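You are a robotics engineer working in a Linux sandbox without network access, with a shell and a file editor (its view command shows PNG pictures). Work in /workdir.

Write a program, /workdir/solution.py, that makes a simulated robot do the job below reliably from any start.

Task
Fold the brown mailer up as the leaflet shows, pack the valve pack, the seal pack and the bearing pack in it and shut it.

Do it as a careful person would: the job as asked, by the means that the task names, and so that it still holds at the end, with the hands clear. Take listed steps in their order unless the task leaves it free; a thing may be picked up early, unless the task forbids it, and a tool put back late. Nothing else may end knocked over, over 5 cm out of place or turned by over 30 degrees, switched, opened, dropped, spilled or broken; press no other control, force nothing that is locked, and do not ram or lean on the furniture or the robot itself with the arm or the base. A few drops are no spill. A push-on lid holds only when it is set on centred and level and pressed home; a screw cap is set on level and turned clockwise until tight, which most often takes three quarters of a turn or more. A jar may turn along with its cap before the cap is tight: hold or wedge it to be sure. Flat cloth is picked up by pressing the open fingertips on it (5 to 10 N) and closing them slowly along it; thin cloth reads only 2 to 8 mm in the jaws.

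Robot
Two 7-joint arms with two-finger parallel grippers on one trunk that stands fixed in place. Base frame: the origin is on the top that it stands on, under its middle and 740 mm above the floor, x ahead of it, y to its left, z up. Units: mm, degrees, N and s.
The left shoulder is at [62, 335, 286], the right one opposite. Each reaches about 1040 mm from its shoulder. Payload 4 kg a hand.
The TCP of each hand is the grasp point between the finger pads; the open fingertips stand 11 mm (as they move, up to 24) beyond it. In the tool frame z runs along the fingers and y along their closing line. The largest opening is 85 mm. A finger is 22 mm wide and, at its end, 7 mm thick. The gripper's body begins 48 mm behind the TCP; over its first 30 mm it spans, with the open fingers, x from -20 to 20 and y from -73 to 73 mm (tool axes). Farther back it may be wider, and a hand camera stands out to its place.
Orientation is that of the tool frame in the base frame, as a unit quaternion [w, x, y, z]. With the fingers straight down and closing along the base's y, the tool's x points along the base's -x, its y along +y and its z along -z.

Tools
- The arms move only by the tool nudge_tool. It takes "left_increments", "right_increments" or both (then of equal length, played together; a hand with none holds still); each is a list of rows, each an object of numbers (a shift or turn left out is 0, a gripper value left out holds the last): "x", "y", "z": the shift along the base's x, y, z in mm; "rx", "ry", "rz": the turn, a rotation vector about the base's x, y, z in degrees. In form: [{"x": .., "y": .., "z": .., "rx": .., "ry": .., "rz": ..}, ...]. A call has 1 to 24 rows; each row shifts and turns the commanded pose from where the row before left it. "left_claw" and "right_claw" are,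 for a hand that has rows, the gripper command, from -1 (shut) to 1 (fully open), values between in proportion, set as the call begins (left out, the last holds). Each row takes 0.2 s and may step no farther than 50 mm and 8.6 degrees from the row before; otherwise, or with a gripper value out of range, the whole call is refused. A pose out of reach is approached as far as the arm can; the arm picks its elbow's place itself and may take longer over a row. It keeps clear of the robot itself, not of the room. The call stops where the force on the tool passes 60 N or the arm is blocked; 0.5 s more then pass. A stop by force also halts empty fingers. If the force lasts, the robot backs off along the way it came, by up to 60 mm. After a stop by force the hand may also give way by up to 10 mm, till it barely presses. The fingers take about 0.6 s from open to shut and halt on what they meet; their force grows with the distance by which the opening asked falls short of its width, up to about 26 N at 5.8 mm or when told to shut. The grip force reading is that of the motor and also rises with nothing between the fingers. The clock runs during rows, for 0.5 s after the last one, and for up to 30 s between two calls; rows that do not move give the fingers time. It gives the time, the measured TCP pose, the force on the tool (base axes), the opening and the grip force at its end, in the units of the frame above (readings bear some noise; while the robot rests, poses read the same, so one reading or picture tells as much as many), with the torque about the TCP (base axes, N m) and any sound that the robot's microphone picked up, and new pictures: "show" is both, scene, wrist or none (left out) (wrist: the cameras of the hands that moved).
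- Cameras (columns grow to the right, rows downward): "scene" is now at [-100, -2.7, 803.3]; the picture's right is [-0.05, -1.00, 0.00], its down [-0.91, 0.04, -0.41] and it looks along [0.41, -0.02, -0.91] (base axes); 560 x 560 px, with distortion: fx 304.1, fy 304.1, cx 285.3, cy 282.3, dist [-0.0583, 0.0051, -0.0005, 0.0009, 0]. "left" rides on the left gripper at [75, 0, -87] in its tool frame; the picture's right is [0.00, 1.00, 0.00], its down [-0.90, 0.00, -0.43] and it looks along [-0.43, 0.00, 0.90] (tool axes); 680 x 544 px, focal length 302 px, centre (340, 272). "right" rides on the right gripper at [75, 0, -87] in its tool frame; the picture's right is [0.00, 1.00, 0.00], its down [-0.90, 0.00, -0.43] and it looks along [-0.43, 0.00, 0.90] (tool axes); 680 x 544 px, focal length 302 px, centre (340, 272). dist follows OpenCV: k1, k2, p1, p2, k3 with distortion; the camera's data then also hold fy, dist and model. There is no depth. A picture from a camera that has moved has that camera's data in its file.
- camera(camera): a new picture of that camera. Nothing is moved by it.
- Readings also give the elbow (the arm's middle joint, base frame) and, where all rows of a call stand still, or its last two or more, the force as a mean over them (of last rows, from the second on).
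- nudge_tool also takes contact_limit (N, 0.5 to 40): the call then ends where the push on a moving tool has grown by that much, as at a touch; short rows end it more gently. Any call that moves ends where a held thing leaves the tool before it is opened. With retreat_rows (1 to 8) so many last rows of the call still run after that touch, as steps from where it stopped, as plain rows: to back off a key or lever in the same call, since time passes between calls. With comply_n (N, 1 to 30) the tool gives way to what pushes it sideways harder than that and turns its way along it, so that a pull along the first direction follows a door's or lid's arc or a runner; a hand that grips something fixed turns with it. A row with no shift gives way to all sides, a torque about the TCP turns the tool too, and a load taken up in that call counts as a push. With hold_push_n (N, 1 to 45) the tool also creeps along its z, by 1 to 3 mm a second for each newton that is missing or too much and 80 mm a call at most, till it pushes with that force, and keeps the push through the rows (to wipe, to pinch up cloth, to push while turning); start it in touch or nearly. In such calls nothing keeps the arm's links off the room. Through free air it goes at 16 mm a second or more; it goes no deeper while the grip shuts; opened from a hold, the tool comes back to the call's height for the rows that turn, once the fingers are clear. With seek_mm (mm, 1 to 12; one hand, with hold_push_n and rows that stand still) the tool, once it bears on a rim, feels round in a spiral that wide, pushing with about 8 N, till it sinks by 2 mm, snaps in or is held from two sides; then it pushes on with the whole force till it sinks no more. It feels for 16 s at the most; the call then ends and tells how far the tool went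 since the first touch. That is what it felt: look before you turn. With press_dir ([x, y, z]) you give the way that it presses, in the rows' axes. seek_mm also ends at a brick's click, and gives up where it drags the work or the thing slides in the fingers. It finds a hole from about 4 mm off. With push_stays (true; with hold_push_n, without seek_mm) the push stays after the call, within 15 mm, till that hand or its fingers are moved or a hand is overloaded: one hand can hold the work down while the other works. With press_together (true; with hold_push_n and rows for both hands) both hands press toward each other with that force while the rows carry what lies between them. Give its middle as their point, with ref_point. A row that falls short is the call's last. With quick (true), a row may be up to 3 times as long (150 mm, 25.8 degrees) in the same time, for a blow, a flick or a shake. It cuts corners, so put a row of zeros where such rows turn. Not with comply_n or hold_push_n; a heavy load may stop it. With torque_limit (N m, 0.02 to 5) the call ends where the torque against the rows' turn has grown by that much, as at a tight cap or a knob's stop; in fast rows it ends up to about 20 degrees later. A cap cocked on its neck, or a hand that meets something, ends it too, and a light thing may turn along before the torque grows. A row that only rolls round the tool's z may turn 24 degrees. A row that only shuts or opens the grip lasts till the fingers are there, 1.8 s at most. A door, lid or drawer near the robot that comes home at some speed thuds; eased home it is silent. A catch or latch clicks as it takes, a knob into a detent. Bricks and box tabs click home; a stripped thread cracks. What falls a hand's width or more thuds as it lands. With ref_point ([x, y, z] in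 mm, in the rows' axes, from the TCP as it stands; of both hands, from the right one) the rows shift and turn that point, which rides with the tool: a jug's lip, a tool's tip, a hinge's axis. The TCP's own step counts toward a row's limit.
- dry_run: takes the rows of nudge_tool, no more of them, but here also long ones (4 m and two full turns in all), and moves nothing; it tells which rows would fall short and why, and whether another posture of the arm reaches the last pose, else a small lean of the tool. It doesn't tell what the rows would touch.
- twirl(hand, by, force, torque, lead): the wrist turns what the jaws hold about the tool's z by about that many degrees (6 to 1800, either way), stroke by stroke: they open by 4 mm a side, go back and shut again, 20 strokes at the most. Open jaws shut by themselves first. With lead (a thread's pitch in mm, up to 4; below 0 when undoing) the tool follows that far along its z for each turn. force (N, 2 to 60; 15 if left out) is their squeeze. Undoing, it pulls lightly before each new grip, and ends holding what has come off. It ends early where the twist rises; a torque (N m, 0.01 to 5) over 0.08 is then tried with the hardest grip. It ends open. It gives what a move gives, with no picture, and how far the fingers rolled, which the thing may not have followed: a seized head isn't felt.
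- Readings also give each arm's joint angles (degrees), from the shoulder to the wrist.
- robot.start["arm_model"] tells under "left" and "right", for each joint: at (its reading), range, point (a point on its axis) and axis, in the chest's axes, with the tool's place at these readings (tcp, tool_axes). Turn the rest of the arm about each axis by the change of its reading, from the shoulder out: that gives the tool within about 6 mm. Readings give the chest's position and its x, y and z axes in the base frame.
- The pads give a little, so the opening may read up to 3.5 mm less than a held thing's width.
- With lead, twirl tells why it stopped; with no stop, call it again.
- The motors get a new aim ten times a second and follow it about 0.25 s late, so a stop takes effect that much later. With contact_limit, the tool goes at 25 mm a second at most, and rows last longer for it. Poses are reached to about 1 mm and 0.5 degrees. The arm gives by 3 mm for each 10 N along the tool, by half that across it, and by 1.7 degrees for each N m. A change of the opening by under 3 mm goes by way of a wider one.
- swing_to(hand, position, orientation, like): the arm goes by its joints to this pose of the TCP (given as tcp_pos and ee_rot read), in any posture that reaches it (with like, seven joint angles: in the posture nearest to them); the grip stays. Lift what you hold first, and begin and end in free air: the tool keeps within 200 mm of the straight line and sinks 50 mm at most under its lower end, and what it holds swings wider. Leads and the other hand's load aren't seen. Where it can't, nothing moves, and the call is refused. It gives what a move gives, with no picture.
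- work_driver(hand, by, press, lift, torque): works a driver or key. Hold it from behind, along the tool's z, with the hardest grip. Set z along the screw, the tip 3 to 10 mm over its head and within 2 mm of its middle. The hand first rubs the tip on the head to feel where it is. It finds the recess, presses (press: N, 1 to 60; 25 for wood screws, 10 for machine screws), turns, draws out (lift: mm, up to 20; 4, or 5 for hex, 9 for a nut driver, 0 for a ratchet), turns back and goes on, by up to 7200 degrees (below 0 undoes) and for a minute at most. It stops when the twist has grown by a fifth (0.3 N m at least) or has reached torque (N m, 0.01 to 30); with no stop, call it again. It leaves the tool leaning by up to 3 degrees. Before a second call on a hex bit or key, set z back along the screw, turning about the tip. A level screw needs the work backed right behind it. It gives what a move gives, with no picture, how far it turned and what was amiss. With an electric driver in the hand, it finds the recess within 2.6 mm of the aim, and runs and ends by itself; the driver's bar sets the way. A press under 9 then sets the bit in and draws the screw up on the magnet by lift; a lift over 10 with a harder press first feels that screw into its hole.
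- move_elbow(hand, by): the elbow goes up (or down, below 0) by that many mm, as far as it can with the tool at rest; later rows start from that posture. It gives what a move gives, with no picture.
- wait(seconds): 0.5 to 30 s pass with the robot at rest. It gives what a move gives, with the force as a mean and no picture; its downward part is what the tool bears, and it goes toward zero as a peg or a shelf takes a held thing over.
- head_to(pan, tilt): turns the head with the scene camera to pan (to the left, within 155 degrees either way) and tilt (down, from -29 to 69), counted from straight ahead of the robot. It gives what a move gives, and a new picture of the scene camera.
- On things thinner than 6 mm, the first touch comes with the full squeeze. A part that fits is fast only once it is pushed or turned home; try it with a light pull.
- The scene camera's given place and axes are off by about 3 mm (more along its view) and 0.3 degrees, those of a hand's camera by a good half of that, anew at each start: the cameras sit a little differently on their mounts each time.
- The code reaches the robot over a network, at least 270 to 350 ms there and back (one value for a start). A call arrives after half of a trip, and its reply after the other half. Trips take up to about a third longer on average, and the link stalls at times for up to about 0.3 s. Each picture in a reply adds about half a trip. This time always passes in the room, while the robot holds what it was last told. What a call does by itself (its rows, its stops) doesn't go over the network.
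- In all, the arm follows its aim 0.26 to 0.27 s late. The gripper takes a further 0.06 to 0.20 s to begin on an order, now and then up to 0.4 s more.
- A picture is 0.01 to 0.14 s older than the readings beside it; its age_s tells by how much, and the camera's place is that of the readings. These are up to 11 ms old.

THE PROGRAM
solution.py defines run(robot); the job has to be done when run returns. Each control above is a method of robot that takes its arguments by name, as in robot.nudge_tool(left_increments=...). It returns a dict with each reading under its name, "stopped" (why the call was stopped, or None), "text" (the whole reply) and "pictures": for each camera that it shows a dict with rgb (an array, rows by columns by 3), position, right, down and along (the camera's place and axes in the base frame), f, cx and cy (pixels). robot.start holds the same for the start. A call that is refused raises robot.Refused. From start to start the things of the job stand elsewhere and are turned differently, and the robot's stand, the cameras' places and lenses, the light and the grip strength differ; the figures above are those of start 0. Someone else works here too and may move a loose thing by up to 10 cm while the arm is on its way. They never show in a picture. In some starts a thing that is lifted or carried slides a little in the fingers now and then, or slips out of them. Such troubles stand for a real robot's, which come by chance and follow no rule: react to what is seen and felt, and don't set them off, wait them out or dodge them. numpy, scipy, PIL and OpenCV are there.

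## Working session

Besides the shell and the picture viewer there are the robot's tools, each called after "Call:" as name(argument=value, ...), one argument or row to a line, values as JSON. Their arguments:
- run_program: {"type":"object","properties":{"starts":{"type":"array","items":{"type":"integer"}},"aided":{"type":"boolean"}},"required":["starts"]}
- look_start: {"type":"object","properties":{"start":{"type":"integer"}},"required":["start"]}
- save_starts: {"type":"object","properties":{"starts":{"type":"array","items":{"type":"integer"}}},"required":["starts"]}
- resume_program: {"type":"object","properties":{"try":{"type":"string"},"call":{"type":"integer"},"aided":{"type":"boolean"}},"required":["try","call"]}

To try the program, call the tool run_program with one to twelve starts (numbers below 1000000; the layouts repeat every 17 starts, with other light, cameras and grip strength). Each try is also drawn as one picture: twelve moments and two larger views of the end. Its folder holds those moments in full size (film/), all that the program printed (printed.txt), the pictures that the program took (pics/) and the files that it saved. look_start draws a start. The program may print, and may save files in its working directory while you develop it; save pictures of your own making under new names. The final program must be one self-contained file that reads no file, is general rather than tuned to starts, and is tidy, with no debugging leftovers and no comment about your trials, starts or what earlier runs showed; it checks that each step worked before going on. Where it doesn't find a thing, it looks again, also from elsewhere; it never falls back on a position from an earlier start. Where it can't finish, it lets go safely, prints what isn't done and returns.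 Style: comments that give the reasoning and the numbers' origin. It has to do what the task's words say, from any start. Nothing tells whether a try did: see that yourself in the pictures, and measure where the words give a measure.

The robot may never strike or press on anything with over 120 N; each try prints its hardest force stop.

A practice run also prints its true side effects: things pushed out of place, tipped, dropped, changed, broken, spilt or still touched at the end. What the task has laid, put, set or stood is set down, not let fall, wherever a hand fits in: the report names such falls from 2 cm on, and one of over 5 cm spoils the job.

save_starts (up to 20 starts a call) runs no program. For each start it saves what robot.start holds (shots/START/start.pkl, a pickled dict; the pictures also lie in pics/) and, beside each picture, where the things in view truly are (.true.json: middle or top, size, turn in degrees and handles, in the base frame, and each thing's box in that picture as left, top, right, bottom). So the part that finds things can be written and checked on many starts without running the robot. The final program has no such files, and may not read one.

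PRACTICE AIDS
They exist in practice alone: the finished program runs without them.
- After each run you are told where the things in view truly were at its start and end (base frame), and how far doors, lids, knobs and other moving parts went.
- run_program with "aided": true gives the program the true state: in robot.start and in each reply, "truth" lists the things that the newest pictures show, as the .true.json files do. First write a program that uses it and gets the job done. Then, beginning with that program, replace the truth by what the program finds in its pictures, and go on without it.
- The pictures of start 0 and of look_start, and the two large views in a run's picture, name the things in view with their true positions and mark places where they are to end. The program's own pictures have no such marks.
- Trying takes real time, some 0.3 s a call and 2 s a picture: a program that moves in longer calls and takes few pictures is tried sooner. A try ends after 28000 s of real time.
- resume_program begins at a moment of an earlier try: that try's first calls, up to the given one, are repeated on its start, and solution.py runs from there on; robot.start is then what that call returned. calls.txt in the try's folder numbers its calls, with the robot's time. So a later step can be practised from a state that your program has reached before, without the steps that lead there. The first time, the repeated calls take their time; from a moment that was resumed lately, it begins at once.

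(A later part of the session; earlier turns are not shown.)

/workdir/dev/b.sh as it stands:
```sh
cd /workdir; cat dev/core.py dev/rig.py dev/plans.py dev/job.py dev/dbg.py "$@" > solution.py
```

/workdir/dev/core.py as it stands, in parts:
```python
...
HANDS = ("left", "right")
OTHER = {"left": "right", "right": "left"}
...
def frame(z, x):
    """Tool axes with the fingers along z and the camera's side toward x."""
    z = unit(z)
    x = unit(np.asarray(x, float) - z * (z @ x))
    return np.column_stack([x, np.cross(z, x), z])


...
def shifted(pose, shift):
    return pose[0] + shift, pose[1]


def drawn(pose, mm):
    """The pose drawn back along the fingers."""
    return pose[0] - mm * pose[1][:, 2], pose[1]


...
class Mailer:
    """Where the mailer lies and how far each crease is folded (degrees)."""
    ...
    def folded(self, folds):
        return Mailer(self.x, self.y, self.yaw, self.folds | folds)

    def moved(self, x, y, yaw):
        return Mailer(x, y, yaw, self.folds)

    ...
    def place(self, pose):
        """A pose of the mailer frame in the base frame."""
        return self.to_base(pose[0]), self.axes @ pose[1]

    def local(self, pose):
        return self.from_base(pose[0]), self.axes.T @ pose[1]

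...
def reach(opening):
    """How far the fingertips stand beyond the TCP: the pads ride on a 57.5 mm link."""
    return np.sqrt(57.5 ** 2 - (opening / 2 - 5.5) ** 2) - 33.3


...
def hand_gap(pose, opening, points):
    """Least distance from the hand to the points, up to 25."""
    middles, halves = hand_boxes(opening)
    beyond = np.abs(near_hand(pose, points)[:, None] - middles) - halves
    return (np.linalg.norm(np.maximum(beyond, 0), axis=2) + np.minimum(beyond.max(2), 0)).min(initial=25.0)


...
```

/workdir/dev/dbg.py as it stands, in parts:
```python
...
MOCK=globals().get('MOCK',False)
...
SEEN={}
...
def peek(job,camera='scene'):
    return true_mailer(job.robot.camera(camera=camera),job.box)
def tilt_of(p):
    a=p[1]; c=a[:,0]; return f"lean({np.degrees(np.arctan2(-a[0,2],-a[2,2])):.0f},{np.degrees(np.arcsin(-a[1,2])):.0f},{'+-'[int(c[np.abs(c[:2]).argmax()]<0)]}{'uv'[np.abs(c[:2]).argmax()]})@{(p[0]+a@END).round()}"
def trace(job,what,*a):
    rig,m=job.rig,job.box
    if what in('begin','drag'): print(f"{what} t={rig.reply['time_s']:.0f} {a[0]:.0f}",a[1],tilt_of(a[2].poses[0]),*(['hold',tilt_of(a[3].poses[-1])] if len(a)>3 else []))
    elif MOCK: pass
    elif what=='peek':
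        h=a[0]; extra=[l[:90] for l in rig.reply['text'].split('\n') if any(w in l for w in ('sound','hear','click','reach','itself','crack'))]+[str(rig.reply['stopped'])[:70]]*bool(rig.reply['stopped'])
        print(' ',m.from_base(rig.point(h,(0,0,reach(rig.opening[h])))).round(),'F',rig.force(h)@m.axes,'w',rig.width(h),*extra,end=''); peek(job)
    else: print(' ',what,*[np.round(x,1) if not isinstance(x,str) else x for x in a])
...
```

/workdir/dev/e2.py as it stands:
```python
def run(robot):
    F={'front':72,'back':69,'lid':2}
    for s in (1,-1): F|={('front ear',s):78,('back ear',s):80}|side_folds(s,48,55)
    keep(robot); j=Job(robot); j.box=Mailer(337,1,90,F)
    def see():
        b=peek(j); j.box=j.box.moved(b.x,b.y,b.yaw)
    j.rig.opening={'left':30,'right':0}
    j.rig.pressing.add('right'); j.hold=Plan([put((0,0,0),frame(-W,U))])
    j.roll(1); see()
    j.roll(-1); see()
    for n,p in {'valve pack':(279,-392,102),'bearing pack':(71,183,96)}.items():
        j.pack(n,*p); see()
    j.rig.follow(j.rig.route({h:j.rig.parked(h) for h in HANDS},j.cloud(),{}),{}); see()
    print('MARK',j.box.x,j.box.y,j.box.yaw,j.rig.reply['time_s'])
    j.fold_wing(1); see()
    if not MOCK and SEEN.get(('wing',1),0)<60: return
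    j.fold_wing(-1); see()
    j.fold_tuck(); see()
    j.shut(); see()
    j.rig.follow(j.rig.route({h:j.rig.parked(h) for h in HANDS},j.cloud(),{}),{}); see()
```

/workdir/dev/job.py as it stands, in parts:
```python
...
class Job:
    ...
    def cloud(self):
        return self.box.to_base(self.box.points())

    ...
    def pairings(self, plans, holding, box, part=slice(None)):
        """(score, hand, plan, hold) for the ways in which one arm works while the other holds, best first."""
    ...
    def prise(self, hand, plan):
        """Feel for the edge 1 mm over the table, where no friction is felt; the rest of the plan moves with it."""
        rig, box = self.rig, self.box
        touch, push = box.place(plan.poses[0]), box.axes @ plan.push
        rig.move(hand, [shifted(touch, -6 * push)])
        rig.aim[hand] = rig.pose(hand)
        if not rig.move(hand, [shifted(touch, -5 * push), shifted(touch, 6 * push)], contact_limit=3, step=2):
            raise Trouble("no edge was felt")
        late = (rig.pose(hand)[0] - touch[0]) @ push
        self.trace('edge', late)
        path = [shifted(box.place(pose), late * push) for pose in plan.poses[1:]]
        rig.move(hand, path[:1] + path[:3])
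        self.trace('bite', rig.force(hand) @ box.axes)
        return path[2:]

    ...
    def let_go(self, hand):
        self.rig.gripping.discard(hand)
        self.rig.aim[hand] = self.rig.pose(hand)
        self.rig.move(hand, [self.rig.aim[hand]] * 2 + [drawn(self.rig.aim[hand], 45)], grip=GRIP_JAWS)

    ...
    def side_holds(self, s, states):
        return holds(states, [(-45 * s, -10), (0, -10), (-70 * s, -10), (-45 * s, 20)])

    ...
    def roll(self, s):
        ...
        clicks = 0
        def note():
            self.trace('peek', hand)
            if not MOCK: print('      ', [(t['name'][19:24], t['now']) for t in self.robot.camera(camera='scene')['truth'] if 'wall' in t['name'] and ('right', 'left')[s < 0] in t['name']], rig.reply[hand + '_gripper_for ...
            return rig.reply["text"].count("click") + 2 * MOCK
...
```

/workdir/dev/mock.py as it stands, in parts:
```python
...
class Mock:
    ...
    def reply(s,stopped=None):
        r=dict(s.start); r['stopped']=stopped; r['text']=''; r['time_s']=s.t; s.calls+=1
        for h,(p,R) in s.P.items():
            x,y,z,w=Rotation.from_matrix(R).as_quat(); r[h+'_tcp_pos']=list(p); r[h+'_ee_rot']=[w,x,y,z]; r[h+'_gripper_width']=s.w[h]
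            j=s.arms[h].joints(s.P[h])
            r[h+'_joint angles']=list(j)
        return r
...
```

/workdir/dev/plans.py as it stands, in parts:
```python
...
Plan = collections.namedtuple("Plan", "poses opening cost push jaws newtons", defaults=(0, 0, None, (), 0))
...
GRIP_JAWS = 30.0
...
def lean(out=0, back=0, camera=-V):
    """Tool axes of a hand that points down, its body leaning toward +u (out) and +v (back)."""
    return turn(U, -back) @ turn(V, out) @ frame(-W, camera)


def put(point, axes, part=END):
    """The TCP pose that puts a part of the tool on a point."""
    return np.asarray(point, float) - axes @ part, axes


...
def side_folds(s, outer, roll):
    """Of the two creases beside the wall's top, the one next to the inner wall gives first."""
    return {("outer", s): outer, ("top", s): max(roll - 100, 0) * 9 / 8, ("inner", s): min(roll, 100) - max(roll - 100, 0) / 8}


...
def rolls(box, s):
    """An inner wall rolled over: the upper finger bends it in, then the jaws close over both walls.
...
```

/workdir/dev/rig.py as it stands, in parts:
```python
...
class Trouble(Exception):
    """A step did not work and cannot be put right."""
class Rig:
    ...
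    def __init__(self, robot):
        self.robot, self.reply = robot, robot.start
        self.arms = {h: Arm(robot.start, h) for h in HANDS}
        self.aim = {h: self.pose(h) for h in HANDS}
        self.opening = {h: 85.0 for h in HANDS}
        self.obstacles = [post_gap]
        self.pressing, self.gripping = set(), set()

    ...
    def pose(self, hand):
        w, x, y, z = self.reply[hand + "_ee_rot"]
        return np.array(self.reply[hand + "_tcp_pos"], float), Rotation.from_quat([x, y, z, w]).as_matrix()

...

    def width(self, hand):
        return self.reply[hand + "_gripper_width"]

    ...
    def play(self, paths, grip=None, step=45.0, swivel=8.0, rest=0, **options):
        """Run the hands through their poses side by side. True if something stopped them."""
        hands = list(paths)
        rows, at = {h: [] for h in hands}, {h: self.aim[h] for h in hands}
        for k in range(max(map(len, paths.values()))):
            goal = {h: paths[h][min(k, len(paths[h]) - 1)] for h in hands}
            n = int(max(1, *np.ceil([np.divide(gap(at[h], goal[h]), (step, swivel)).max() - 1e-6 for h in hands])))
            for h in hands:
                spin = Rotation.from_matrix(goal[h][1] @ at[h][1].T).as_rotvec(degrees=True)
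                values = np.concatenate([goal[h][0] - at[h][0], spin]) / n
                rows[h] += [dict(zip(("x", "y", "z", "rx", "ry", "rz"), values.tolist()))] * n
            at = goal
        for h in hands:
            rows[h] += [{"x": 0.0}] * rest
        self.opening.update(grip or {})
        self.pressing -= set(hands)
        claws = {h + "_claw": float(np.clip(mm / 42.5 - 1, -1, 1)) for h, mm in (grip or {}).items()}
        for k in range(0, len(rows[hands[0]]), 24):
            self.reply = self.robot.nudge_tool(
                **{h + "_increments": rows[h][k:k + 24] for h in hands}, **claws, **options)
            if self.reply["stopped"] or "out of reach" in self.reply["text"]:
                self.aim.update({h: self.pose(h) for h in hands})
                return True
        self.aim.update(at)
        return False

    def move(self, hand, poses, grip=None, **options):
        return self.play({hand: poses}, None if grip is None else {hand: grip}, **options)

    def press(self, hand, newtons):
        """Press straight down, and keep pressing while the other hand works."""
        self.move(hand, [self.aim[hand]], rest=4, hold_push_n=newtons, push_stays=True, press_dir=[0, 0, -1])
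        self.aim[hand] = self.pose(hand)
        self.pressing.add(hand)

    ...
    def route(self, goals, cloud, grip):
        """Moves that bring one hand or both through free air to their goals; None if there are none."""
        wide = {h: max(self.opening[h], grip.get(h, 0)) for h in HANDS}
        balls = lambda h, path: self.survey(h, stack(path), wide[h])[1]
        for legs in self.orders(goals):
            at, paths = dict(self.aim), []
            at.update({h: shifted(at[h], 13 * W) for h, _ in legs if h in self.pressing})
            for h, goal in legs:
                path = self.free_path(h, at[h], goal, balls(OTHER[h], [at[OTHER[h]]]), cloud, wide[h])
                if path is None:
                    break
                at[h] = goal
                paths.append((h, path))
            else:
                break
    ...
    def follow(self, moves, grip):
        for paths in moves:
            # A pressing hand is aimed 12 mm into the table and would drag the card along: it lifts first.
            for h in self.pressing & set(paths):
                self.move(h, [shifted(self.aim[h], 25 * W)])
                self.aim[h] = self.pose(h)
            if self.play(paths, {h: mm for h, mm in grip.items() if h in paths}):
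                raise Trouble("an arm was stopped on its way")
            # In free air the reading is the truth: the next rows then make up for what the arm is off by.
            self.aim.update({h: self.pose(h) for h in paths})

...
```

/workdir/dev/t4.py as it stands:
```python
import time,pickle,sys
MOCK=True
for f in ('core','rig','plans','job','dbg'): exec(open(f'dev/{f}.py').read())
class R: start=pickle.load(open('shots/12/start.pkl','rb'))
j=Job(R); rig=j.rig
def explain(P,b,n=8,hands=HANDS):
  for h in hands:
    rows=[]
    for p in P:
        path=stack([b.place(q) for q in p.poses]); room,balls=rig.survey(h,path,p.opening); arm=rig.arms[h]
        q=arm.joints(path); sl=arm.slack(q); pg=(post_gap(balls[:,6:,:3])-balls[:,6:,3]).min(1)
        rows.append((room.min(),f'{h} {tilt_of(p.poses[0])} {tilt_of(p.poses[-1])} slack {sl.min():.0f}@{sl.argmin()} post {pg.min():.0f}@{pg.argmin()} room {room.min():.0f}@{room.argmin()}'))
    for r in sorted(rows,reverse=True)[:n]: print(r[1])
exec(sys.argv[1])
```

Call:
resume_program(
  try="030_start12",
  call=137,
  aided=true,
)

```text
start 12: the program crashed; ended at 314 s after 30 calls; force stops 0; side effects: spares mailer left front ear is still touched; spares mailer left back ear is still touched; spares mailer right side is still touched; spares mailer right roll is still touched; spares mailer right inner is still touched; spares mailer left dust is still touched; picture: runs/039_start12/film.png
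truly, at the start (base frame, mm): brown mailer middle [265.0, -62.0, 2.0], turned 105.0 degrees; valve pack middle [279.0, -392.0, 10.0], turned 102.0 degrees; brown mailer inside top [262.0, -63.0, 3.0], turned 105.0 degrees; seal pack middle [171.0, -310.0, 9.0], turned 112.0 degrees; bearing pack middle [71.0, 183.0, 9.0], turned 96.0 degrees; brown mailer left inner wall middle [320.0, -264.0, 2.0], turned to 0.0 degrees (shut 90.0, open 0.0); brown mailer front wall middle [360.0, -36.0, 2.0], turned to 0.0 degrees (shut 90.0, open 0.0); brown mailer left front ear middle [394.0, -167.0, 2.0], turned to -0.0 degrees (shut 90.0, open 0.0); brown mailer left wall top middle [311.0, -231.0, 2.0], turned to 0.0 degrees (shut 90.0, open 0.0); brown mailer left outer wall middle [302.0, -197.0, 2.0], turned to 0.0 degrees (shut 90.0, open 0.0); brown mailer right front ear middle [324.0, 93.0, 2.0], turned to -0.0 degrees (shut 90.0, open 0.0); brown mailer left back ear middle [207.0, -217.0, 2.0], turned to 0.0 degrees (shut 90.0, open 0.0)
truly, at the end (base frame, mm): brown mailer middle [335.0, -1.0, 2.0], turned 90.0 degrees; valve pack middle [279.0, -392.0, 10.0], turned 102.0 degrees; brown mailer inside top [331.0, -1.0, 3.0], turned 90.0 degrees; seal pack middle [171.0, -310.0, 9.0], turned 112.0 degrees; bearing pack middle [71.0, 183.0, 9.0], turned 96.0 degrees; brown mailer right outer wall middle [336.0, 107.0, 33.0], turned to 89.7 degrees (shut 90.0, open 0.0); brown mailer right inner wall middle [336.0, 101.0, 35.0], turned to 101.6 degrees (shut 90.0, open 0.0); brown mailer right front ear middle [372.0, 104.0, 31.0], turned to 89.6 degrees (shut 90.0, open 0.0); brown mailer right wall top middle [336.0, 104.0, 65.0], turned to 78.8 degrees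 (shut 90.0, open 0.0); brown mailer right back ear middle [299.0, 104.0, 32.0], turned to 89.6 degrees (shut 90.0, open 0.0); brown mailer left front ear middle [372.0, -97.0, 31.0], turned to 106.8 degrees (shut 90.0, open 0.0); brown mailer left back ear middle [298.0, -99.0, 32.0], turned to 104.2 degrees (shut 90.0, open 0.0); brown mailer left inner wall middle [335.0, -149.0, 83.0], turned to 55.3 degrees (shut 90.0, open 0.0); brown mailer left outer wall middle [335.0, -131.0, 25.0], turned to 47.3 degrees (shut 90.0, open 0.0); brown mailer left wall top middle [335.0, -154.0, 51.0], turned to 0.6 degrees (shut 90.0, open 0.0); brown mailer left lid wing middle [271.0, -122.0, 131.0], turned to 0.2 degrees (shut 90.0, open 0.0)
truly, parts that move: brown mailer left inner wall turns from 90 (shut) to 0 (open) degrees: 0 at the start, 0 to 55.4 on the way, 55.3 at the end; brown mailer front wall turns from 90 (shut) to 0 (open) degrees: 0 at the start, 0 to 92 on the way, 91.2 at the end; brown mailer left front ear turns from 90 (shut) to 0 (open) degrees: -0 at the start, -0 to 106.8 on the way, 106.8 at the end; brown mailer left wall top turns from 90 (shut) to 0 (open) degrees: 0 at the start, 0 to 0.7 on the way, 0.6 at the end; brown mailer left outer wall turns from 90 (shut) to 0 (open) degrees: 0 at the start, 0 to 47.9 on the way, 47.3 at the end; brown mailer right front ear turns from 90 (shut) to 0 (open) degrees: -0 at the start, -0 to 90.1 on the way, 89.6 at the end; brown mailer left back ear turns from 90 (shut) to 0 (open) degrees: 0 at the start, 0 to 104.2 on the way, 104.2 at the end; brown mailer right inner wall turns from 90 (shut) to 0 (open) degrees: 54.7 at the start, 54.5 to 139.5 on the way, 101.6 at the end
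begin t=271 26 left lean(45,-8,-v)@[209.  -8.  77.] hold lean(-0,-0,-u)@[-89.   0.  47.]
  [-88.  -2.  51.] F [-0.7 -1.2 11.3] w 39.1   T X=337 back=90 bx=71 by=183 bz=9 front=92 i+=54 i-=55 lid=2 o+=43 o-=48 sx=171 sy=-310 sz=9 vx=279 vy=-392 vz=10 yaw=90
  [-88.  -2.  51.] F [-0.7 -1.2 11.3] w 39.1   T 
  [103.  14.  20.] F [1.8 1.  9.3] w 9.1   T X=335 Y=-1 be+=90 fe+=90 i+=122 o+=90 t+=57
  [102.  14.  19.] F [-2.8 -0.7 -0.7] w 12.9   T i+=124 t+=52
       [('inner', 123.8), ('outer', 90.5), ('wall ', 51.7)] 1.5
  [101.  12.  14.] F [ 0.8  3.2 28.3] w 13.1   T i+=106 t+=70
       [('inner', 106.4), ('outer', 89.7), ('wall ', 69.8)] 2.3
  [102.  12.  14.] F [ 1.   3.2 28.7] w 12.3   T i+=108
       [('inner', 108.0), ('outer', 89.8), ('wall ', 69.6)] 14.7
  [103.  12.  14.] F [ 1.7  1.3 33.6] w 9.9   T i+=110
       [('outer', 90.0), ('inner', 110.4), ('wall ', 69.7)] 27.2
  [103.  12.  13.] F [ 6.7  6.4 42.9] w 9.9   T i+=109 t+=71
       [('outer', 89.8), ('inner', 104.7), ('wall ', 75.5)] 27.3
Traceback (most recent call last):
  File "solution.py", line 1256, in run
    j.roll(1); see()
    ~~~~~~^^^
  File "solution.py", line 1128, in roll
    raise Trouble("no click")
<run_path>.Trouble: no click
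```

```bash
cd /workdir
python3 - <<'E'
s=open('dev/job.py').read()
a=s.index("        def note():"); b=s.index("        rig.aim[hand] = rig.pose(hand)\n        rig.move(hand, [shifted(rig.aim[hand], 12 * W)], grip=25)")
s=s[:a]+'''        for jaws in (0, 6, 9.5, 0, 6, 9.5):
            rig.move(hand, [rig.aim[hand]], grip=jaws, rest=6, hold_push_n=45, press_dir=[0, 0, -1]); self.trace('peek', hand)
            rig.aim[hand] = rig.pose(hand)
            clicks += rig.reply["text"].count("click") + 2 * MOCK
            if clicks >= 2:
                break
        else:
            raise Trouble("no click")
'''+s[b:]
open('dev/job.py','w').write(s)
E
sh dev/b.sh dev/e2.py; FROM=dev/s030.pkl python3 dev/mock.py 12 2>&1 | tail -1
```

```text
start 12 sim 207 calls 100 pics 10 cpu 12.3
```

Call:
resume_program(
  try="030_start12",
  call=137,
  aided=true,
)

```text
start 12: the program crashed; ended at 317 s after 26 calls; force stops 1, the hardest at 60 N; side effects: spares mailer right side is still touched; spares mailer right inner is still touched; picture: runs/040_start12/film.png
truly, at the start (base frame, mm): brown mailer middle [265.0, -62.0, 2.0], turned 105.0 degrees; valve pack middle [279.0, -392.0, 10.0], turned 102.0 degrees; brown mailer inside top [262.0, -63.0, 3.0], turned 105.0 degrees; seal pack middle [171.0, -310.0, 9.0], turned 112.0 degrees; bearing pack middle [71.0, 183.0, 9.0], turned 96.0 degrees; brown mailer left inner wall middle [320.0, -264.0, 2.0], turned to 0.0 degrees (shut 90.0, open 0.0); brown mailer front wall middle [360.0, -36.0, 2.0], turned to 0.0 degrees (shut 90.0, open 0.0); brown mailer left front ear middle [394.0, -167.0, 2.0], turned to -0.0 degrees (shut 90.0, open 0.0); brown mailer left wall top middle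 [311.0, -231.0, 2.0], turned to 0.0 degrees (shut 90.0, open 0.0); brown mailer left outer wall middle [302.0, -197.0, 2.0], turned to 0.0 degrees (shut 90.0, open 0.0); brown mailer right front ear middle [324.0, 93.0, 2.0], turned to -0.0 degrees (shut 90.0, open 0.0); brown mailer left back ear middle [207.0, -217.0, 2.0], turned to 0.0 degrees (shut 90.0, open 0.0)
truly, at the end (base frame, mm): brown mailer middle [456.0, 2.0, 1.0], turned 165.0 degrees; valve pack middle [279.0, -392.0, 10.0], turned 102.0 degrees; seal pack middle [171.0, -310.0, 9.0], turned 112.0 degrees; bearing pack middle [71.0, 183.0, 9.0], turned 96.0 degrees; brown mailer right wall top middle [355.0, 30.0, 66.0], turned to 84.3 degrees (shut 90.0, open 0.0); brown mailer right inner wall middle [358.0, 29.0, 35.0], turned to 96.0 degrees (shut 90.0, open 0.0); brown mailer right outer wall middle [352.0, 31.0, 34.0], turned to 89.7 degrees (shut 90.0, open 0.0); brown mailer right front ear middle [365.0, 65.0, 32.0], turned to 89.6 degrees (shut 90.0, open 0.0); brown mailer right back ear middle [344.0, -8.0, 35.0], turned to 89.6 degrees (shut 90.0, open 0.0); brown mailer right lid wing middle [322.0, -35.0, 132.0], turned to 0.4 degrees (shut 90.0, open 0.0); brown mailer front wall middle [474.0, 66.0, 32.0], turned to 90.9 degrees (shut 90.0, open 0.0); brown mailer back wall middle [438.0, -65.0, 33.0], turned to 84.5 degrees (shut 90.0, open 0.0); brown mailer lid middle [438.0, -67.0, 129.0], turned to 5.9 degrees (shut 90.0, open 0.0); brown mailer tuck flap middle [439.0, -67.0, 222.0], turned to -1.0 degrees (shut 90.0, open 0.0); brown mailer left front ear middle [568.0, 9.0, 30.0], turned to 87.7 degrees (shut 90.0, open 0.0); brown mailer left back ear middle [551.0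, -65.0, 33.0], turned to 81.3 degrees (shut 90.0, open 0.0)
truly, parts that move: brown mailer left inner wall turns from 90 (shut) to 0 (open) degrees: 0 at the start, 0 to 55.4 on the way, 55.3 at the end; brown mailer front wall turns from 90 (shut) to 0 (open) degrees: 0 at the start, 0 to 92 on the way, 90.9 at the end; brown mailer left front ear turns from 90 (shut) to 0 (open) degrees: -0 at the start, -0 to 87.7 on the way, 87.7 at the end; brown mailer left wall top turns from 90 (shut) to 0 (open) degrees: 0 at the start, 0 to 0.7 on the way, 0.6 at the end; brown mailer left outer wall turns from 90 (shut) to 0 (open) degrees: 0 at the start, 0 to 47.9 on the way, 47.2 at the end; brown mailer right front ear turns from 90 (shut) to 0 (open) degrees: -0 at the start, -0 to 90.1 on the way, 89.6 at the end; brown mailer left back ear turns from 90 (shut) to 0 (open) degrees: 0 at the start, 0 to 81.3 on the way, 81.3 at the end; brown mailer right inner wall turns from 90 (shut) to 0 (open) degrees: 54.7 at the start, 54.6 to 139.5 on the way, 96 at the end
begin t=271 26 left lean(45,-8,-v)@[209.  -8.  77.] hold lean(-0,-0,-u)@[-89.   0.  47.]
  [-89.  -2.  52.] F [-1.3 -1.4 10. ] w 38.7   T X=337 back=89 bx=71 by=183 bz=9 front=92 i+=55 i-=55 lid=2 o+=43 o-=48 sx=171 sy=-310 sz=9 vx=279 vy=-392 vz=10 yaw=90
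  [-89.  -2.  52.] F [-1.3 -1.4 10. ] w 38.7   T 
  [104.  14.  19.] F [ 0.2 -0.2  7.9] w 9.2   T X=336 be+=90 fe+=90 i+=122 o+=90 t+=57
  [105.  14.  16.] F [ 4.8  3.4 43.6] w 9.2   T i+=113 t+=67
  [104.  12.  13.] F [ 5.4  6.1 44.5] w 9.2   T i+=110 t+=70
  [104.  11.  10.] F [ 3.7  5.1 45. ] w 10.3 heard: click, click   T i+=86 t+=94
   T o+=90 t+=93
begin t=308 22 right lean(-45,-8,-v)@[-209.   -8.   77.] hold lean(-0,-0,+u)@[ 70. -10.   4.]
WHY an arm was stopped on its way plans 6 holds 33 ranked {'left': (0, 33), 'right': (6, 33)} pairs 6
WHY left lean(5,-2,+u)@[ 28. -18.  57.] [[ 79.9 259.1  17.8  55.6]] can leave True
WHY right lean(-25,0,-u)@[-298.   18.  191.] [[ 95.8 250.8  25.  183.8]] can leave True
WHY 27 right lean(-45,-8,-v)@[-209.   -8.   77.] lean(-0,-0,+u)@[ 70. -10.   4.]
WHY 26 right lean(-45,-16,-v)@[-209.   -7.   77.] lean(-0,-0,+u)@[ 70. -10.   4.]
WHY 25 right lean(-45,-8,-v)@[-209.   -8.   77.] lean(-0,-0,+u)@[ 70. -10.   4.]
Traceback (most recent call last):
  File "solution.py", line 1253, in run
    j.roll(-1); see()
    ~~~~~~^^^^
  File "solution.py", line 1108, in roll
    hand, plan = self.begin(rolls(box.folded({"back": 92}), s), holding)
                 ~~~~~~~~~~^^^^^^^^^^^^^^^^^^^^^^^^^^^^^^^^^^^^^^^^^^^^^
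  File "solution.py", line 1233, in begin_why
    try: return _begin(job,plans,holding,*a,**k)
                ~~~~~~^^^^^^^^^^^^^^^^^^^^^^^^^^
  File "solution.py", line 980, in begin
    rig.follow(moves, grip)
    ~~~~~~~~~~^^^^^^^^^^^^^
  File "solution.py", line 528, in follow
    raise Trouble("an arm was stopped on its way")
<run_path>.Trouble: an arm was stopped on its way
```

```bash
cd /workdir; sed -n '138,170p' runs/040_start12/calls.txt | tr '\n' ';'; ls runs/040_start12/film; python3 -c "
from PIL import Image
import glob
fs=sorted(glob.glob('runs/040_start12/film/*.png'))[-6:]
ims=[Image.open(f).crop((200,40,480,260)).resize((532,418),Image.LANCZOS) for f in fs]
W=Image.new('RGB',(1596,836))
for k,i in enumerate(ims): W.paste(i,(532*(k%3),418*(k//3)))
W.save('pics/z.png')"
```

```text
138 272.6 s nudge_tool;139 276.7 s nudge_tool;140 278.1 s nudge_tool;141 280.1 s nudge_tool;142 281.7 s nudge_tool;143 283.4 s nudge_tool;144 285.3 s nudge_tool;145 285.6 s camera;146 286.2 s camera;147 288.8 s nudge_tool;148 291.1 s nudge_tool;149 292.6 s nudge_tool;150 293.9 s nudge_tool;151 295.9 s nudge_tool;152 296.2 s camera;153 298.7 s nudge_tool;154 299.1 s camera;155 301.6 s nudge_tool;156 301.9 s camera;157 304.5 s nudge_tool;158 304.9 s camera;159 306.7 s nudge_tool;160 307.9 s nudge_tool;161 308.3 s camera;162 313.0 s nudge_tool;163 316.7 s nudge_tool;00_270s.png
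01_271s.png
02_286s.png
03_286s.png
04_286s.png
05_296s.png
06_299s.png
07_302s.png
08_305s.png
09_305s.png
10_308s.png
11_317s.png
```

View /workdir/pics/z.png

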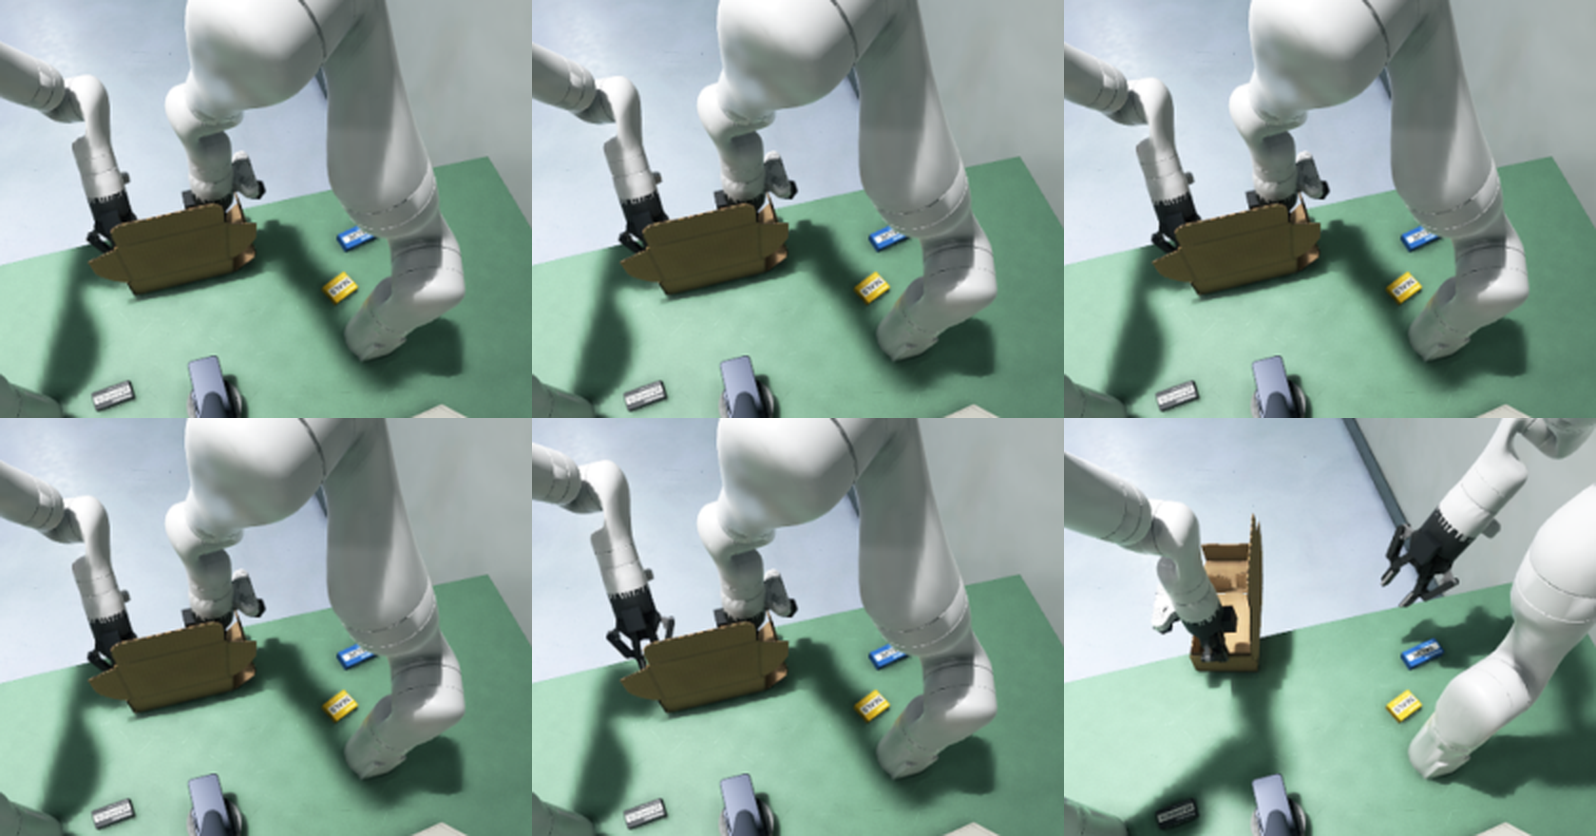

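```bash
cd /workdir; cat > dev/t6.py <<'E'
F={'front':90,'back':90,'lid':2,('front ear',1):90,('back ear',1):90,('front ear',-1):78,('back ear',-1):80}|side_folds(1,90,180)|side_folds(-1,48,55)
j.box=b=Mailer(336,1,90,F)
rig.aim['right']=b.place(put((-89,-2,52),lean(0,0,-U),reach(38)*W)); rig.opening={'left':25,'right':38}; rig.pressing={'right'}
rig.aim['left']=b.place(put((104,1,84),lean(0,-36,-V),reach(25)*W))
j.hold=Plan([put((0,0,0),frame(-W,U))])
plans=rolls(b.folded({'back':92}),-1); holding=j.side_holds(-1,[b.folded(side_folds(-1,90,a)) for a in (90,135)])
_,hand,plan,hold=j.pairings(plans,holding,b)[0]
moves=rig.route({hand:b.place(plan.poses[0]),OTHER[hand]:b.place(hold.poses[0])},j.cloud(),{hand:44,OTHER[hand]:0})
for m in moves:
  for h,path in m.items():
    print(h)
    for p in path: print('  ',tilt_of(b.local(p)),b.local(p)[1][:,0].round(2),hand_gap(p,max(rig.opening[h],44*(h==hand)),j.cloud()).round(1))
E
python3 dev/t4.py "exec(open('dev/t6.py').read())"
```

```text
right
   lean(0,-1,-u)@[-70.  -8. 103.] [-1.  0.  0.] 2.6
   lean(1,-3,-u)@[-56.  -9. 145.] [-1.  0.  0.] 3.9
   lean(1,-3,-u)@[-51.  -8. 160.] [-1.  0.  0.] 3.1
   lean(-1,-5,-u)@[-90. -18. 165.] [-1. -0. -0.] 15.0
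   lean(-3,-6,-u)@[-127.  -22.  170.] [-1.  -0.  -0.1] 25.0
   lean(-5,-7,-u)@[-161.  -23.  175.] [-1.  -0.1 -0.1] 25.0
   lean(-9,-8,-u)@[-202.  -19.  181.] [-1.  -0.1 -0.2] 25.0
   lean(-13,-7,-u)@[-237.  -10.  187.] [-1.  -0.1 -0.2] 25.0
   lean(-17,-4,-u)@[-273.    4.  195.] [-0.9 -0.2 -0.3] 25.0
   lean(-21,-0,-u)@[-301.   20.  202.] [-0.9 -0.2 -0.3] 25.0
   lean(-22,2,-u)@[-310.   26.  204.] [-0.9 -0.3 -0.4] 25.0
   lean(-24,1,-u)@[-303.   22.  197.] [-0.8 -0.4 -0.4] 25.0
   lean(-26,-0,-u)@[-295.   17.  189.] [-0.8 -0.5 -0.4] 25.0
   lean(-28,-1,-u)@[-287.   13.  182.] [-0.7 -0.5 -0.4] 25.0
   lean(-30,-2,-u)@[-280.   10.  174.] [-0.7 -0.6 -0.4] 25.0
   lean(-31,-2,-v)@[-273.    6.  166.] [-0.6 -0.7 -0.4] 25.0
   lean(-33,-3,-v)@[-266.    3.  157.] [-0.5 -0.8 -0.4] 25.0
   lean(-35,-4,-v)@[-258.    1.  149.] [-0.5 -0.8 -0.4] 25.0
   lean(-36,-5,-v)@[-251.   -2.  140.] [-0.4 -0.8 -0.4] 25.0
   lean(-38,-5,-v)@[-245.   -4.  131.] [-0.3 -0.9 -0.3] 25.0
   lean(-40,-6,-v)@[-235.   -6.  117.] [-0.2 -0.9 -0.3] 25.0
   lean(-42,-7,-v)@[-225.   -8.  103.] [-0.1 -1.  -0.2] 25.0
   lean(-44,-8,-v)@[-216.   -8.   88.] [ 0.  -1.  -0.1] 25.0
   lean(-45,-8,-v)@[-209.   -8.   77.] [ 0.1 -1.  -0.1] 25.0
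left
   lean(-1,-33,-v)@[96. -1. 83.] [ 0.1 -0.8 -0.5] 13.0
   lean(-2,-29,-v)@[88. -3. 83.] [ 0.2 -0.8 -0.5] 14.5
   lean(-2,-26,-v)@[79. -5. 83.] [ 0.3 -0.8 -0.4] 17.2
   lean(-2,-23,-v)@[70. -7. 84.] [ 0.4 -0.8 -0.3] 21.9
   lean(-2,-19,-v)@[60. -9. 86.] [ 0.5 -0.8 -0.3] 25.0
   lean(-2,-16,-v)@[ 50. -11.  89.] [ 0.6 -0.8 -0.2] 25.0
   lean(-1,-13,-v)@[ 39. -13.  93.] [ 0.7 -0.7 -0.2] 25.0
   lean(0,-10,+u)@[ 27. -13.  97.] [ 0.8 -0.7 -0.1] 25.0
   lean(1,-7,+u)@[ 15. -14. 103.] [ 0.8 -0.6 -0.1] 20.2
   lean(2,-5,+u)@[  6. -14. 107.] [ 0.8 -0.5 -0.1] 15.7
   lean(1,-4,+u)@[ 19. -16.  85.] [ 0.9 -0.4 -0.1] 15.3
   lean(1,-3,+u)@[ 35. -17.  61.] [ 1.  -0.3 -0. ] 14.4
   lean(0,-1,+u)@[ 50. -15.  40.] [ 1.  -0.2 -0. ] 12.0
   lean(0,-0,+u)@[ 66. -11.  20.] [ 1. -0. -0.] 8.9
   lean(-0,-0,+u)@[ 70. -10.  15.] [1. 0. 0.] 7.8
```

```bash
cd /workdir
python3 - <<'E'
s=open('dev/rig.py').read()
s=s.replace('''    def width(self, hand):''','''    def commanded(self, hand):
        """Where the hand is aimed: a load pushes it back by 0.3 mm a newton along the tool and half that across it."""
        place, axes = self.pose(hand)
        force = self.force(hand) @ axes
        return place - axes @ (force * (0.15, 0.15, 0.3)) * (np.linalg.norm(force) > 3), axes

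    def width(self, hand):''')
s=s.replace("self.aim = {h: self.pose(h) for h in HANDS}","self.aim = {h: self.commanded(h) for h in HANDS}")
s=s.replace("""                self.aim.update({h: self.pose(h) for h in hands})
                return True
        self.aim.update(at)
""","""                self.aim.update({h: self.commanded(h) for h in hands})
                return True
        self.aim.update({h: self.commanded(h) for h in hands} if "hold_push_n" in options else at)
""")
s=s.replace("""        self.aim[hand] = self.pose(hand)
        self.pressing.add(hand)""","""        self.pressing.add(hand)""")
s=s.replace("""            at, paths = dict(self.aim), []
            at.update({h: shifted(at[h], 13 * W) for h, _ in legs if h in self.pressing})""","""            at, paths = {h: self.pose(h) for h in HANDS}, []
            at.update({h: shifted(at[h], 13 * W) for h, _ in legs if h in self.pressing})""")
s=s.replace("""                self.move(h, [shifted(self.aim[h], 25 * W)])
""","""                self.move(h, [shifted(self.pose(h), 13 * W)])
""")
open('dev/rig.py','w').write(s)
s=open('dev/job.py').read()
s=s.replace("""            rig.aim[hand] = rig.pose(hand)
            clicks +=""","""            clicks +=""")
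s=s.replace("""        rig.aim[hand] = rig.pose(hand)
        rig.move(hand, [shifted(rig.aim[hand], 12 * W)], grip=25)
        rig.move(hand, [shifted(rig.aim[hand], 62 * W - 10 * box.axes[:, 1])])
        self.box = box.folded({"front": 90, "back": 90,""","""        at = rig.pose(hand)
        rig.move(hand, [shifted(at, 4 * W)] * 2 + [shifted(at, 80 * W - 12 * box.axes[:, 1])], grip=25)
        self.box = box.folded({"front": 90, "back": 90, "lid": 5,""")
s=s.replace("""        self.rig.aim[hand] = self.rig.pose(hand)
        self.rig.move(hand, [self.rig.aim[hand]] * 2 + [drawn(self.rig.aim[hand], 45)], grip=GRIP_JAWS)""","""        at = self.rig.pose(hand)
        self.rig.move(hand, [at] * 2 + [drawn(at, 45)], grip=GRIP_JAWS)""")
s=s.replace("""        rig.aim[hand] = rig.pose(hand)
        rig.move(hand, [shifted(rig.aim[hand], 50 * W)], step=15)""","""        rig.move(hand, [shifted(rig.pose(hand), 50 * W)], step=15)""")
open('dev/job.py','w').write(s)
s=open('dev/e2.py').read()
s=s.replace("def see():\n        b=peek(j); j.box=j.box.moved(b.x,b.y,b.yaw)","def see():\n        b=peek(j); j.box=j.box.moved(b.x,b.y,b.yaw)\n        if not MOCK and j.box.folds['top',1]>60 and j.box.folds['tuck']==0: j.box=j.box.folded({'lid':SEEN['lid']+SEEN['back']-90})")
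open('dev/e2.py','w').write(s)
E
sh dev/b.sh dev/e2.py; FROM=dev/s030.pkl python3 dev/mock.py 12 2>&1 | grep -v '^ '
```

```text
begin t=271 26 left lean(45,-8,-v)@[209.  -8.  77.] hold lean(-0,-0,-u)@[-89.   0.  47.]
begin t=25 22 right lean(-45,-8,-v)@[-209.   -8.   77.] hold lean(-0,-0,+u)@[ 70. -10.   4.]
valve pack right 35 14.1 True
bearing pack right 12 25.0 True
MARK 337 1 90 86.3
begin t=86 27 left lean(15,-12,+u)@[131.  88. 156.] hold lean(-0,3,+u)@[  0.  75. 217.]
begin t=112 26 right lean(-15,-12,+u)@[-131.   88.  156.] hold lean(-0,3,+u)@[  0.  75. 217.]
!! MOCK call 61 {'arms': (2,)}
begin t=136 20 right lean(-40,-4,+u)@[-32.  50. 255.] hold lean(24,-0,+u)@[113.  25.  66.]
begin t=152 39 right lean(-0,10,+u)@[-30. 114. 229.] hold lean(24,-0,+u)@[113.  25.  66.]
start 12 sim 179 calls 92 pics 10 cpu 12.8
```

Call:
resume_program(
  try="030_start12",
  call=137,
  aided=true,
)

```text
start 12: the program crashed; ended at 306 s after 23 calls; force stops 0; side effects: spares mailer left front ear is still touched; spares mailer left back ear is still touched; spares mailer left dust is still touched; picture: runs/041_start12/film.png
truly, at the start (base frame, mm): brown mailer middle [265.0, -62.0, 2.0], turned 105.0 degrees; valve pack middle [279.0, -392.0, 10.0], turned 102.0 degrees; brown mailer inside top [262.0, -63.0, 3.0], turned 105.0 degrees; seal pack middle [171.0, -310.0, 9.0], turned 112.0 degrees; bearing pack middle [71.0, 183.0, 9.0], turned 96.0 degrees; brown mailer left inner wall middle [320.0, -264.0, 2.0], turned to 0.0 degrees (shut 90.0, open 0.0); brown mailer front wall middle [360.0, -36.0, 2.0], turned to 0.0 degrees (shut 90.0, open 0.0); brown mailer left front ear middle [394.0, -167.0, 2.0], turned to -0.0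 degrees (shut 90.0, open 0.0); brown mailer left wall top middle [311.0, -231.0, 2.0], turned to 0.0 degrees (shut 90.0, open 0.0); brown mailer left outer wall middle [302.0, -197.0, 2.0], turned to 0.0 degrees (shut 90.0, open 0.0); brown mailer right front ear middle [324.0, 93.0, 2.0], turned to -0.0 degrees (shut 90.0, open 0.0); brown mailer left back ear middle [207.0, -217.0, 2.0], turned to 0.0 degrees (shut 90.0, open 0.0)
truly, at the end (base frame, mm): brown mailer middle [336.0, 0.0, 2.0], turned 90.0 degrees; valve pack middle [279.0, -392.0, 10.0], turned 102.0 degrees; brown mailer inside top [332.0, 0.0, 3.0], turned 90.0 degrees; seal pack middle [171.0, -310.0, 9.0], turned 112.0 degrees; bearing pack middle [71.0, 183.0, 9.0], turned 96.0 degrees; brown mailer right wall top middle [337.0, 105.0, 64.0], turned to 93.1 degrees (shut 90.0, open 0.0); brown mailer left front ear middle [373.0, -97.0, 31.0], turned to 104.9 degrees (shut 90.0, open 0.0); brown mailer left back ear middle [299.0, -97.0, 31.0], turned to 105.2 degrees (shut 90.0, open 0.0); brown mailer left inner wall middle [336.0, -148.0, 83.0], turned to 55.4 degrees (shut 90.0, open 0.0); brown mailer left outer wall middle [336.0, -130.0, 25.0], turned to 47.7 degrees (shut 90.0, open 0.0); brown mailer left wall top middle [336.0, -153.0, 51.0], turned to 0.6 degrees (shut 90.0, open 0.0); brown mailer right outer wall middle [337.0, 109.0, 33.0], turned to 89.6 degrees (shut 90.0, open 0.0); brown mailer right inner wall middle [337.0, 101.0, 33.0], turned to 86.3 degrees (shut 90.0, open 0.0); brown mailer right front ear middle [373.0, 105.0, 31.0], turned to 89.6 degrees (shut 90.0, open 0.0); brown mailer right lid wing middle [272.0, 121.0, 131.0], turned to 0.4 degrees (shut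 90.0, open 0.0); brown mailer right back ear middle [300.0, 105.0, 31.0], turned to 89.6 degrees (shut 90.0, open 0.0)
truly, parts that move: brown mailer left inner wall turns from 90 (shut) to 0 (open) degrees: 0 at the start, 0 to 55.4 on the way, 55.4 at the end; brown mailer front wall turns from 90 (shut) to 0 (open) degrees: 0 at the start, 0 to 92 on the way, 91.2 at the end; brown mailer left front ear turns from 90 (shut) to 0 (open) degrees: -0 at the start, -0 to 104.9 on the way, 104.9 at the end; brown mailer left wall top turns from 90 (shut) to 0 (open) degrees: 0 at the start, 0 to 0.7 on the way, 0.6 at the end; brown mailer left outer wall turns from 90 (shut) to 0 (open) degrees: 0 at the start, 0 to 47.9 on the way, 47.7 at the end; brown mailer right front ear turns from 90 (shut) to 0 (open) degrees: -0 at the start, -0 to 90.1 on the way, 89.6 at the end; brown mailer left back ear turns from 90 (shut) to 0 (open) degrees: 0 at the start, 0 to 105.2 on the way, 105.2 at the end; brown mailer right inner wall turns from 90 (shut) to 0 (open) degrees: 54.7 at the start, 54.6 to 139.3 on the way, 86.3 at the end
begin t=271 26 left lean(45,-8,-v)@[209.  -8.  77.] hold lean(-0,-0,-u)@[-89.   0.  47.]
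  [-88.  -1.  51.] F [-0.6 -0.4 10.3] w 40.0   T X=337 back=90 bx=71 by=183 bz=9 front=92 i+=55 i-=55 o+=42 o-=48 sx=171 sy=-310 sz=9 vx=279 vy=-392 vz=10 yaw=90
  [-88.  -1.  51.] F [-0.6 -0.4 10.3] w 40.0   T 
  [104.  14.  18.] F [-1.3  0.3  6.9] w 9.0   T X=336 be+=90 fe+=90 i+=122 o+=90 t+=57
  [104.  13.  16.] F [ 4.1  3.5 42.9] w 9.0   T i+=116 t+=64
  [104.  11.  13.] F [ 3.4  5.7 44.2] w 9.0   T i+=110 t+=70
  [104.  10.  10.] F [ 3.1  5.9 44.9] w 10.2 heard: click, click   T i+=86 t+=94
   T o+=90 t+=93
Traceback (most recent call last):
  File "solution.py", line 1255, in run
    j.roll(1); see()
               ~~~^^
  File "solution.py", line 1252, in see
    if not MOCK and j.box.folds['top',1]>60 and j.box.folds['tuck']==0: j.box=j.box.folded({'lid':SEEN['lid']+SEEN['back']-90})
                                                                                                  ~~~~^^^^^^^
KeyError: 'lid'
```

```bash
cd /workdir; sed -i "s/SEEN\['lid'\]+SEEN\['back'\]-90/SEEN.get('lid',4)+SEEN.get('back',90)-90/" dev/e2.py; sh dev/b.sh dev/e2.py; tail -18 solution.py
```

```text
    keep(robot); j=Job(robot); j.box=Mailer(337,1,90,F)
    def see():
        b=peek(j); j.box=j.box.moved(b.x,b.y,b.yaw)
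        if not MOCK and j.box.folds['top',1]>60 and j.box.folds['tuck']==0: j.box=j.box.folded({'lid':SEEN.get('lid',4)+SEEN.get('back',90)-90})
    j.rig.opening={'left':30,'right':0}
    j.rig.pressing.add('right'); j.hold=Plan([put((0,0,0),frame(-W,U))])
    j.roll(1); see()
    j.roll(-1); see()
    for n,p in {'valve pack':(279,-392,102),'bearing pack':(71,183,96)}.items():
        j.pack(n,*p); see()
    j.rig.follow(j.rig.route({h:j.rig.parked(h) for h in HANDS},j.cloud(),{}),{}); see()
    print('MARK',j.box.x,j.box.y,j.box.yaw,j.rig.reply['time_s'])
    j.fold_wing(1); see()
    if not MOCK and SEEN.get(('wing',1),0)<60: return
    j.fold_wing(-1); see()
    j.fold_tuck(); see()
    j.shut(); see()
    j.rig.follow(j.rig.route({h:j.rig.parked(h) for h in HANDS},j.cloud(),{}),{}); see()
```

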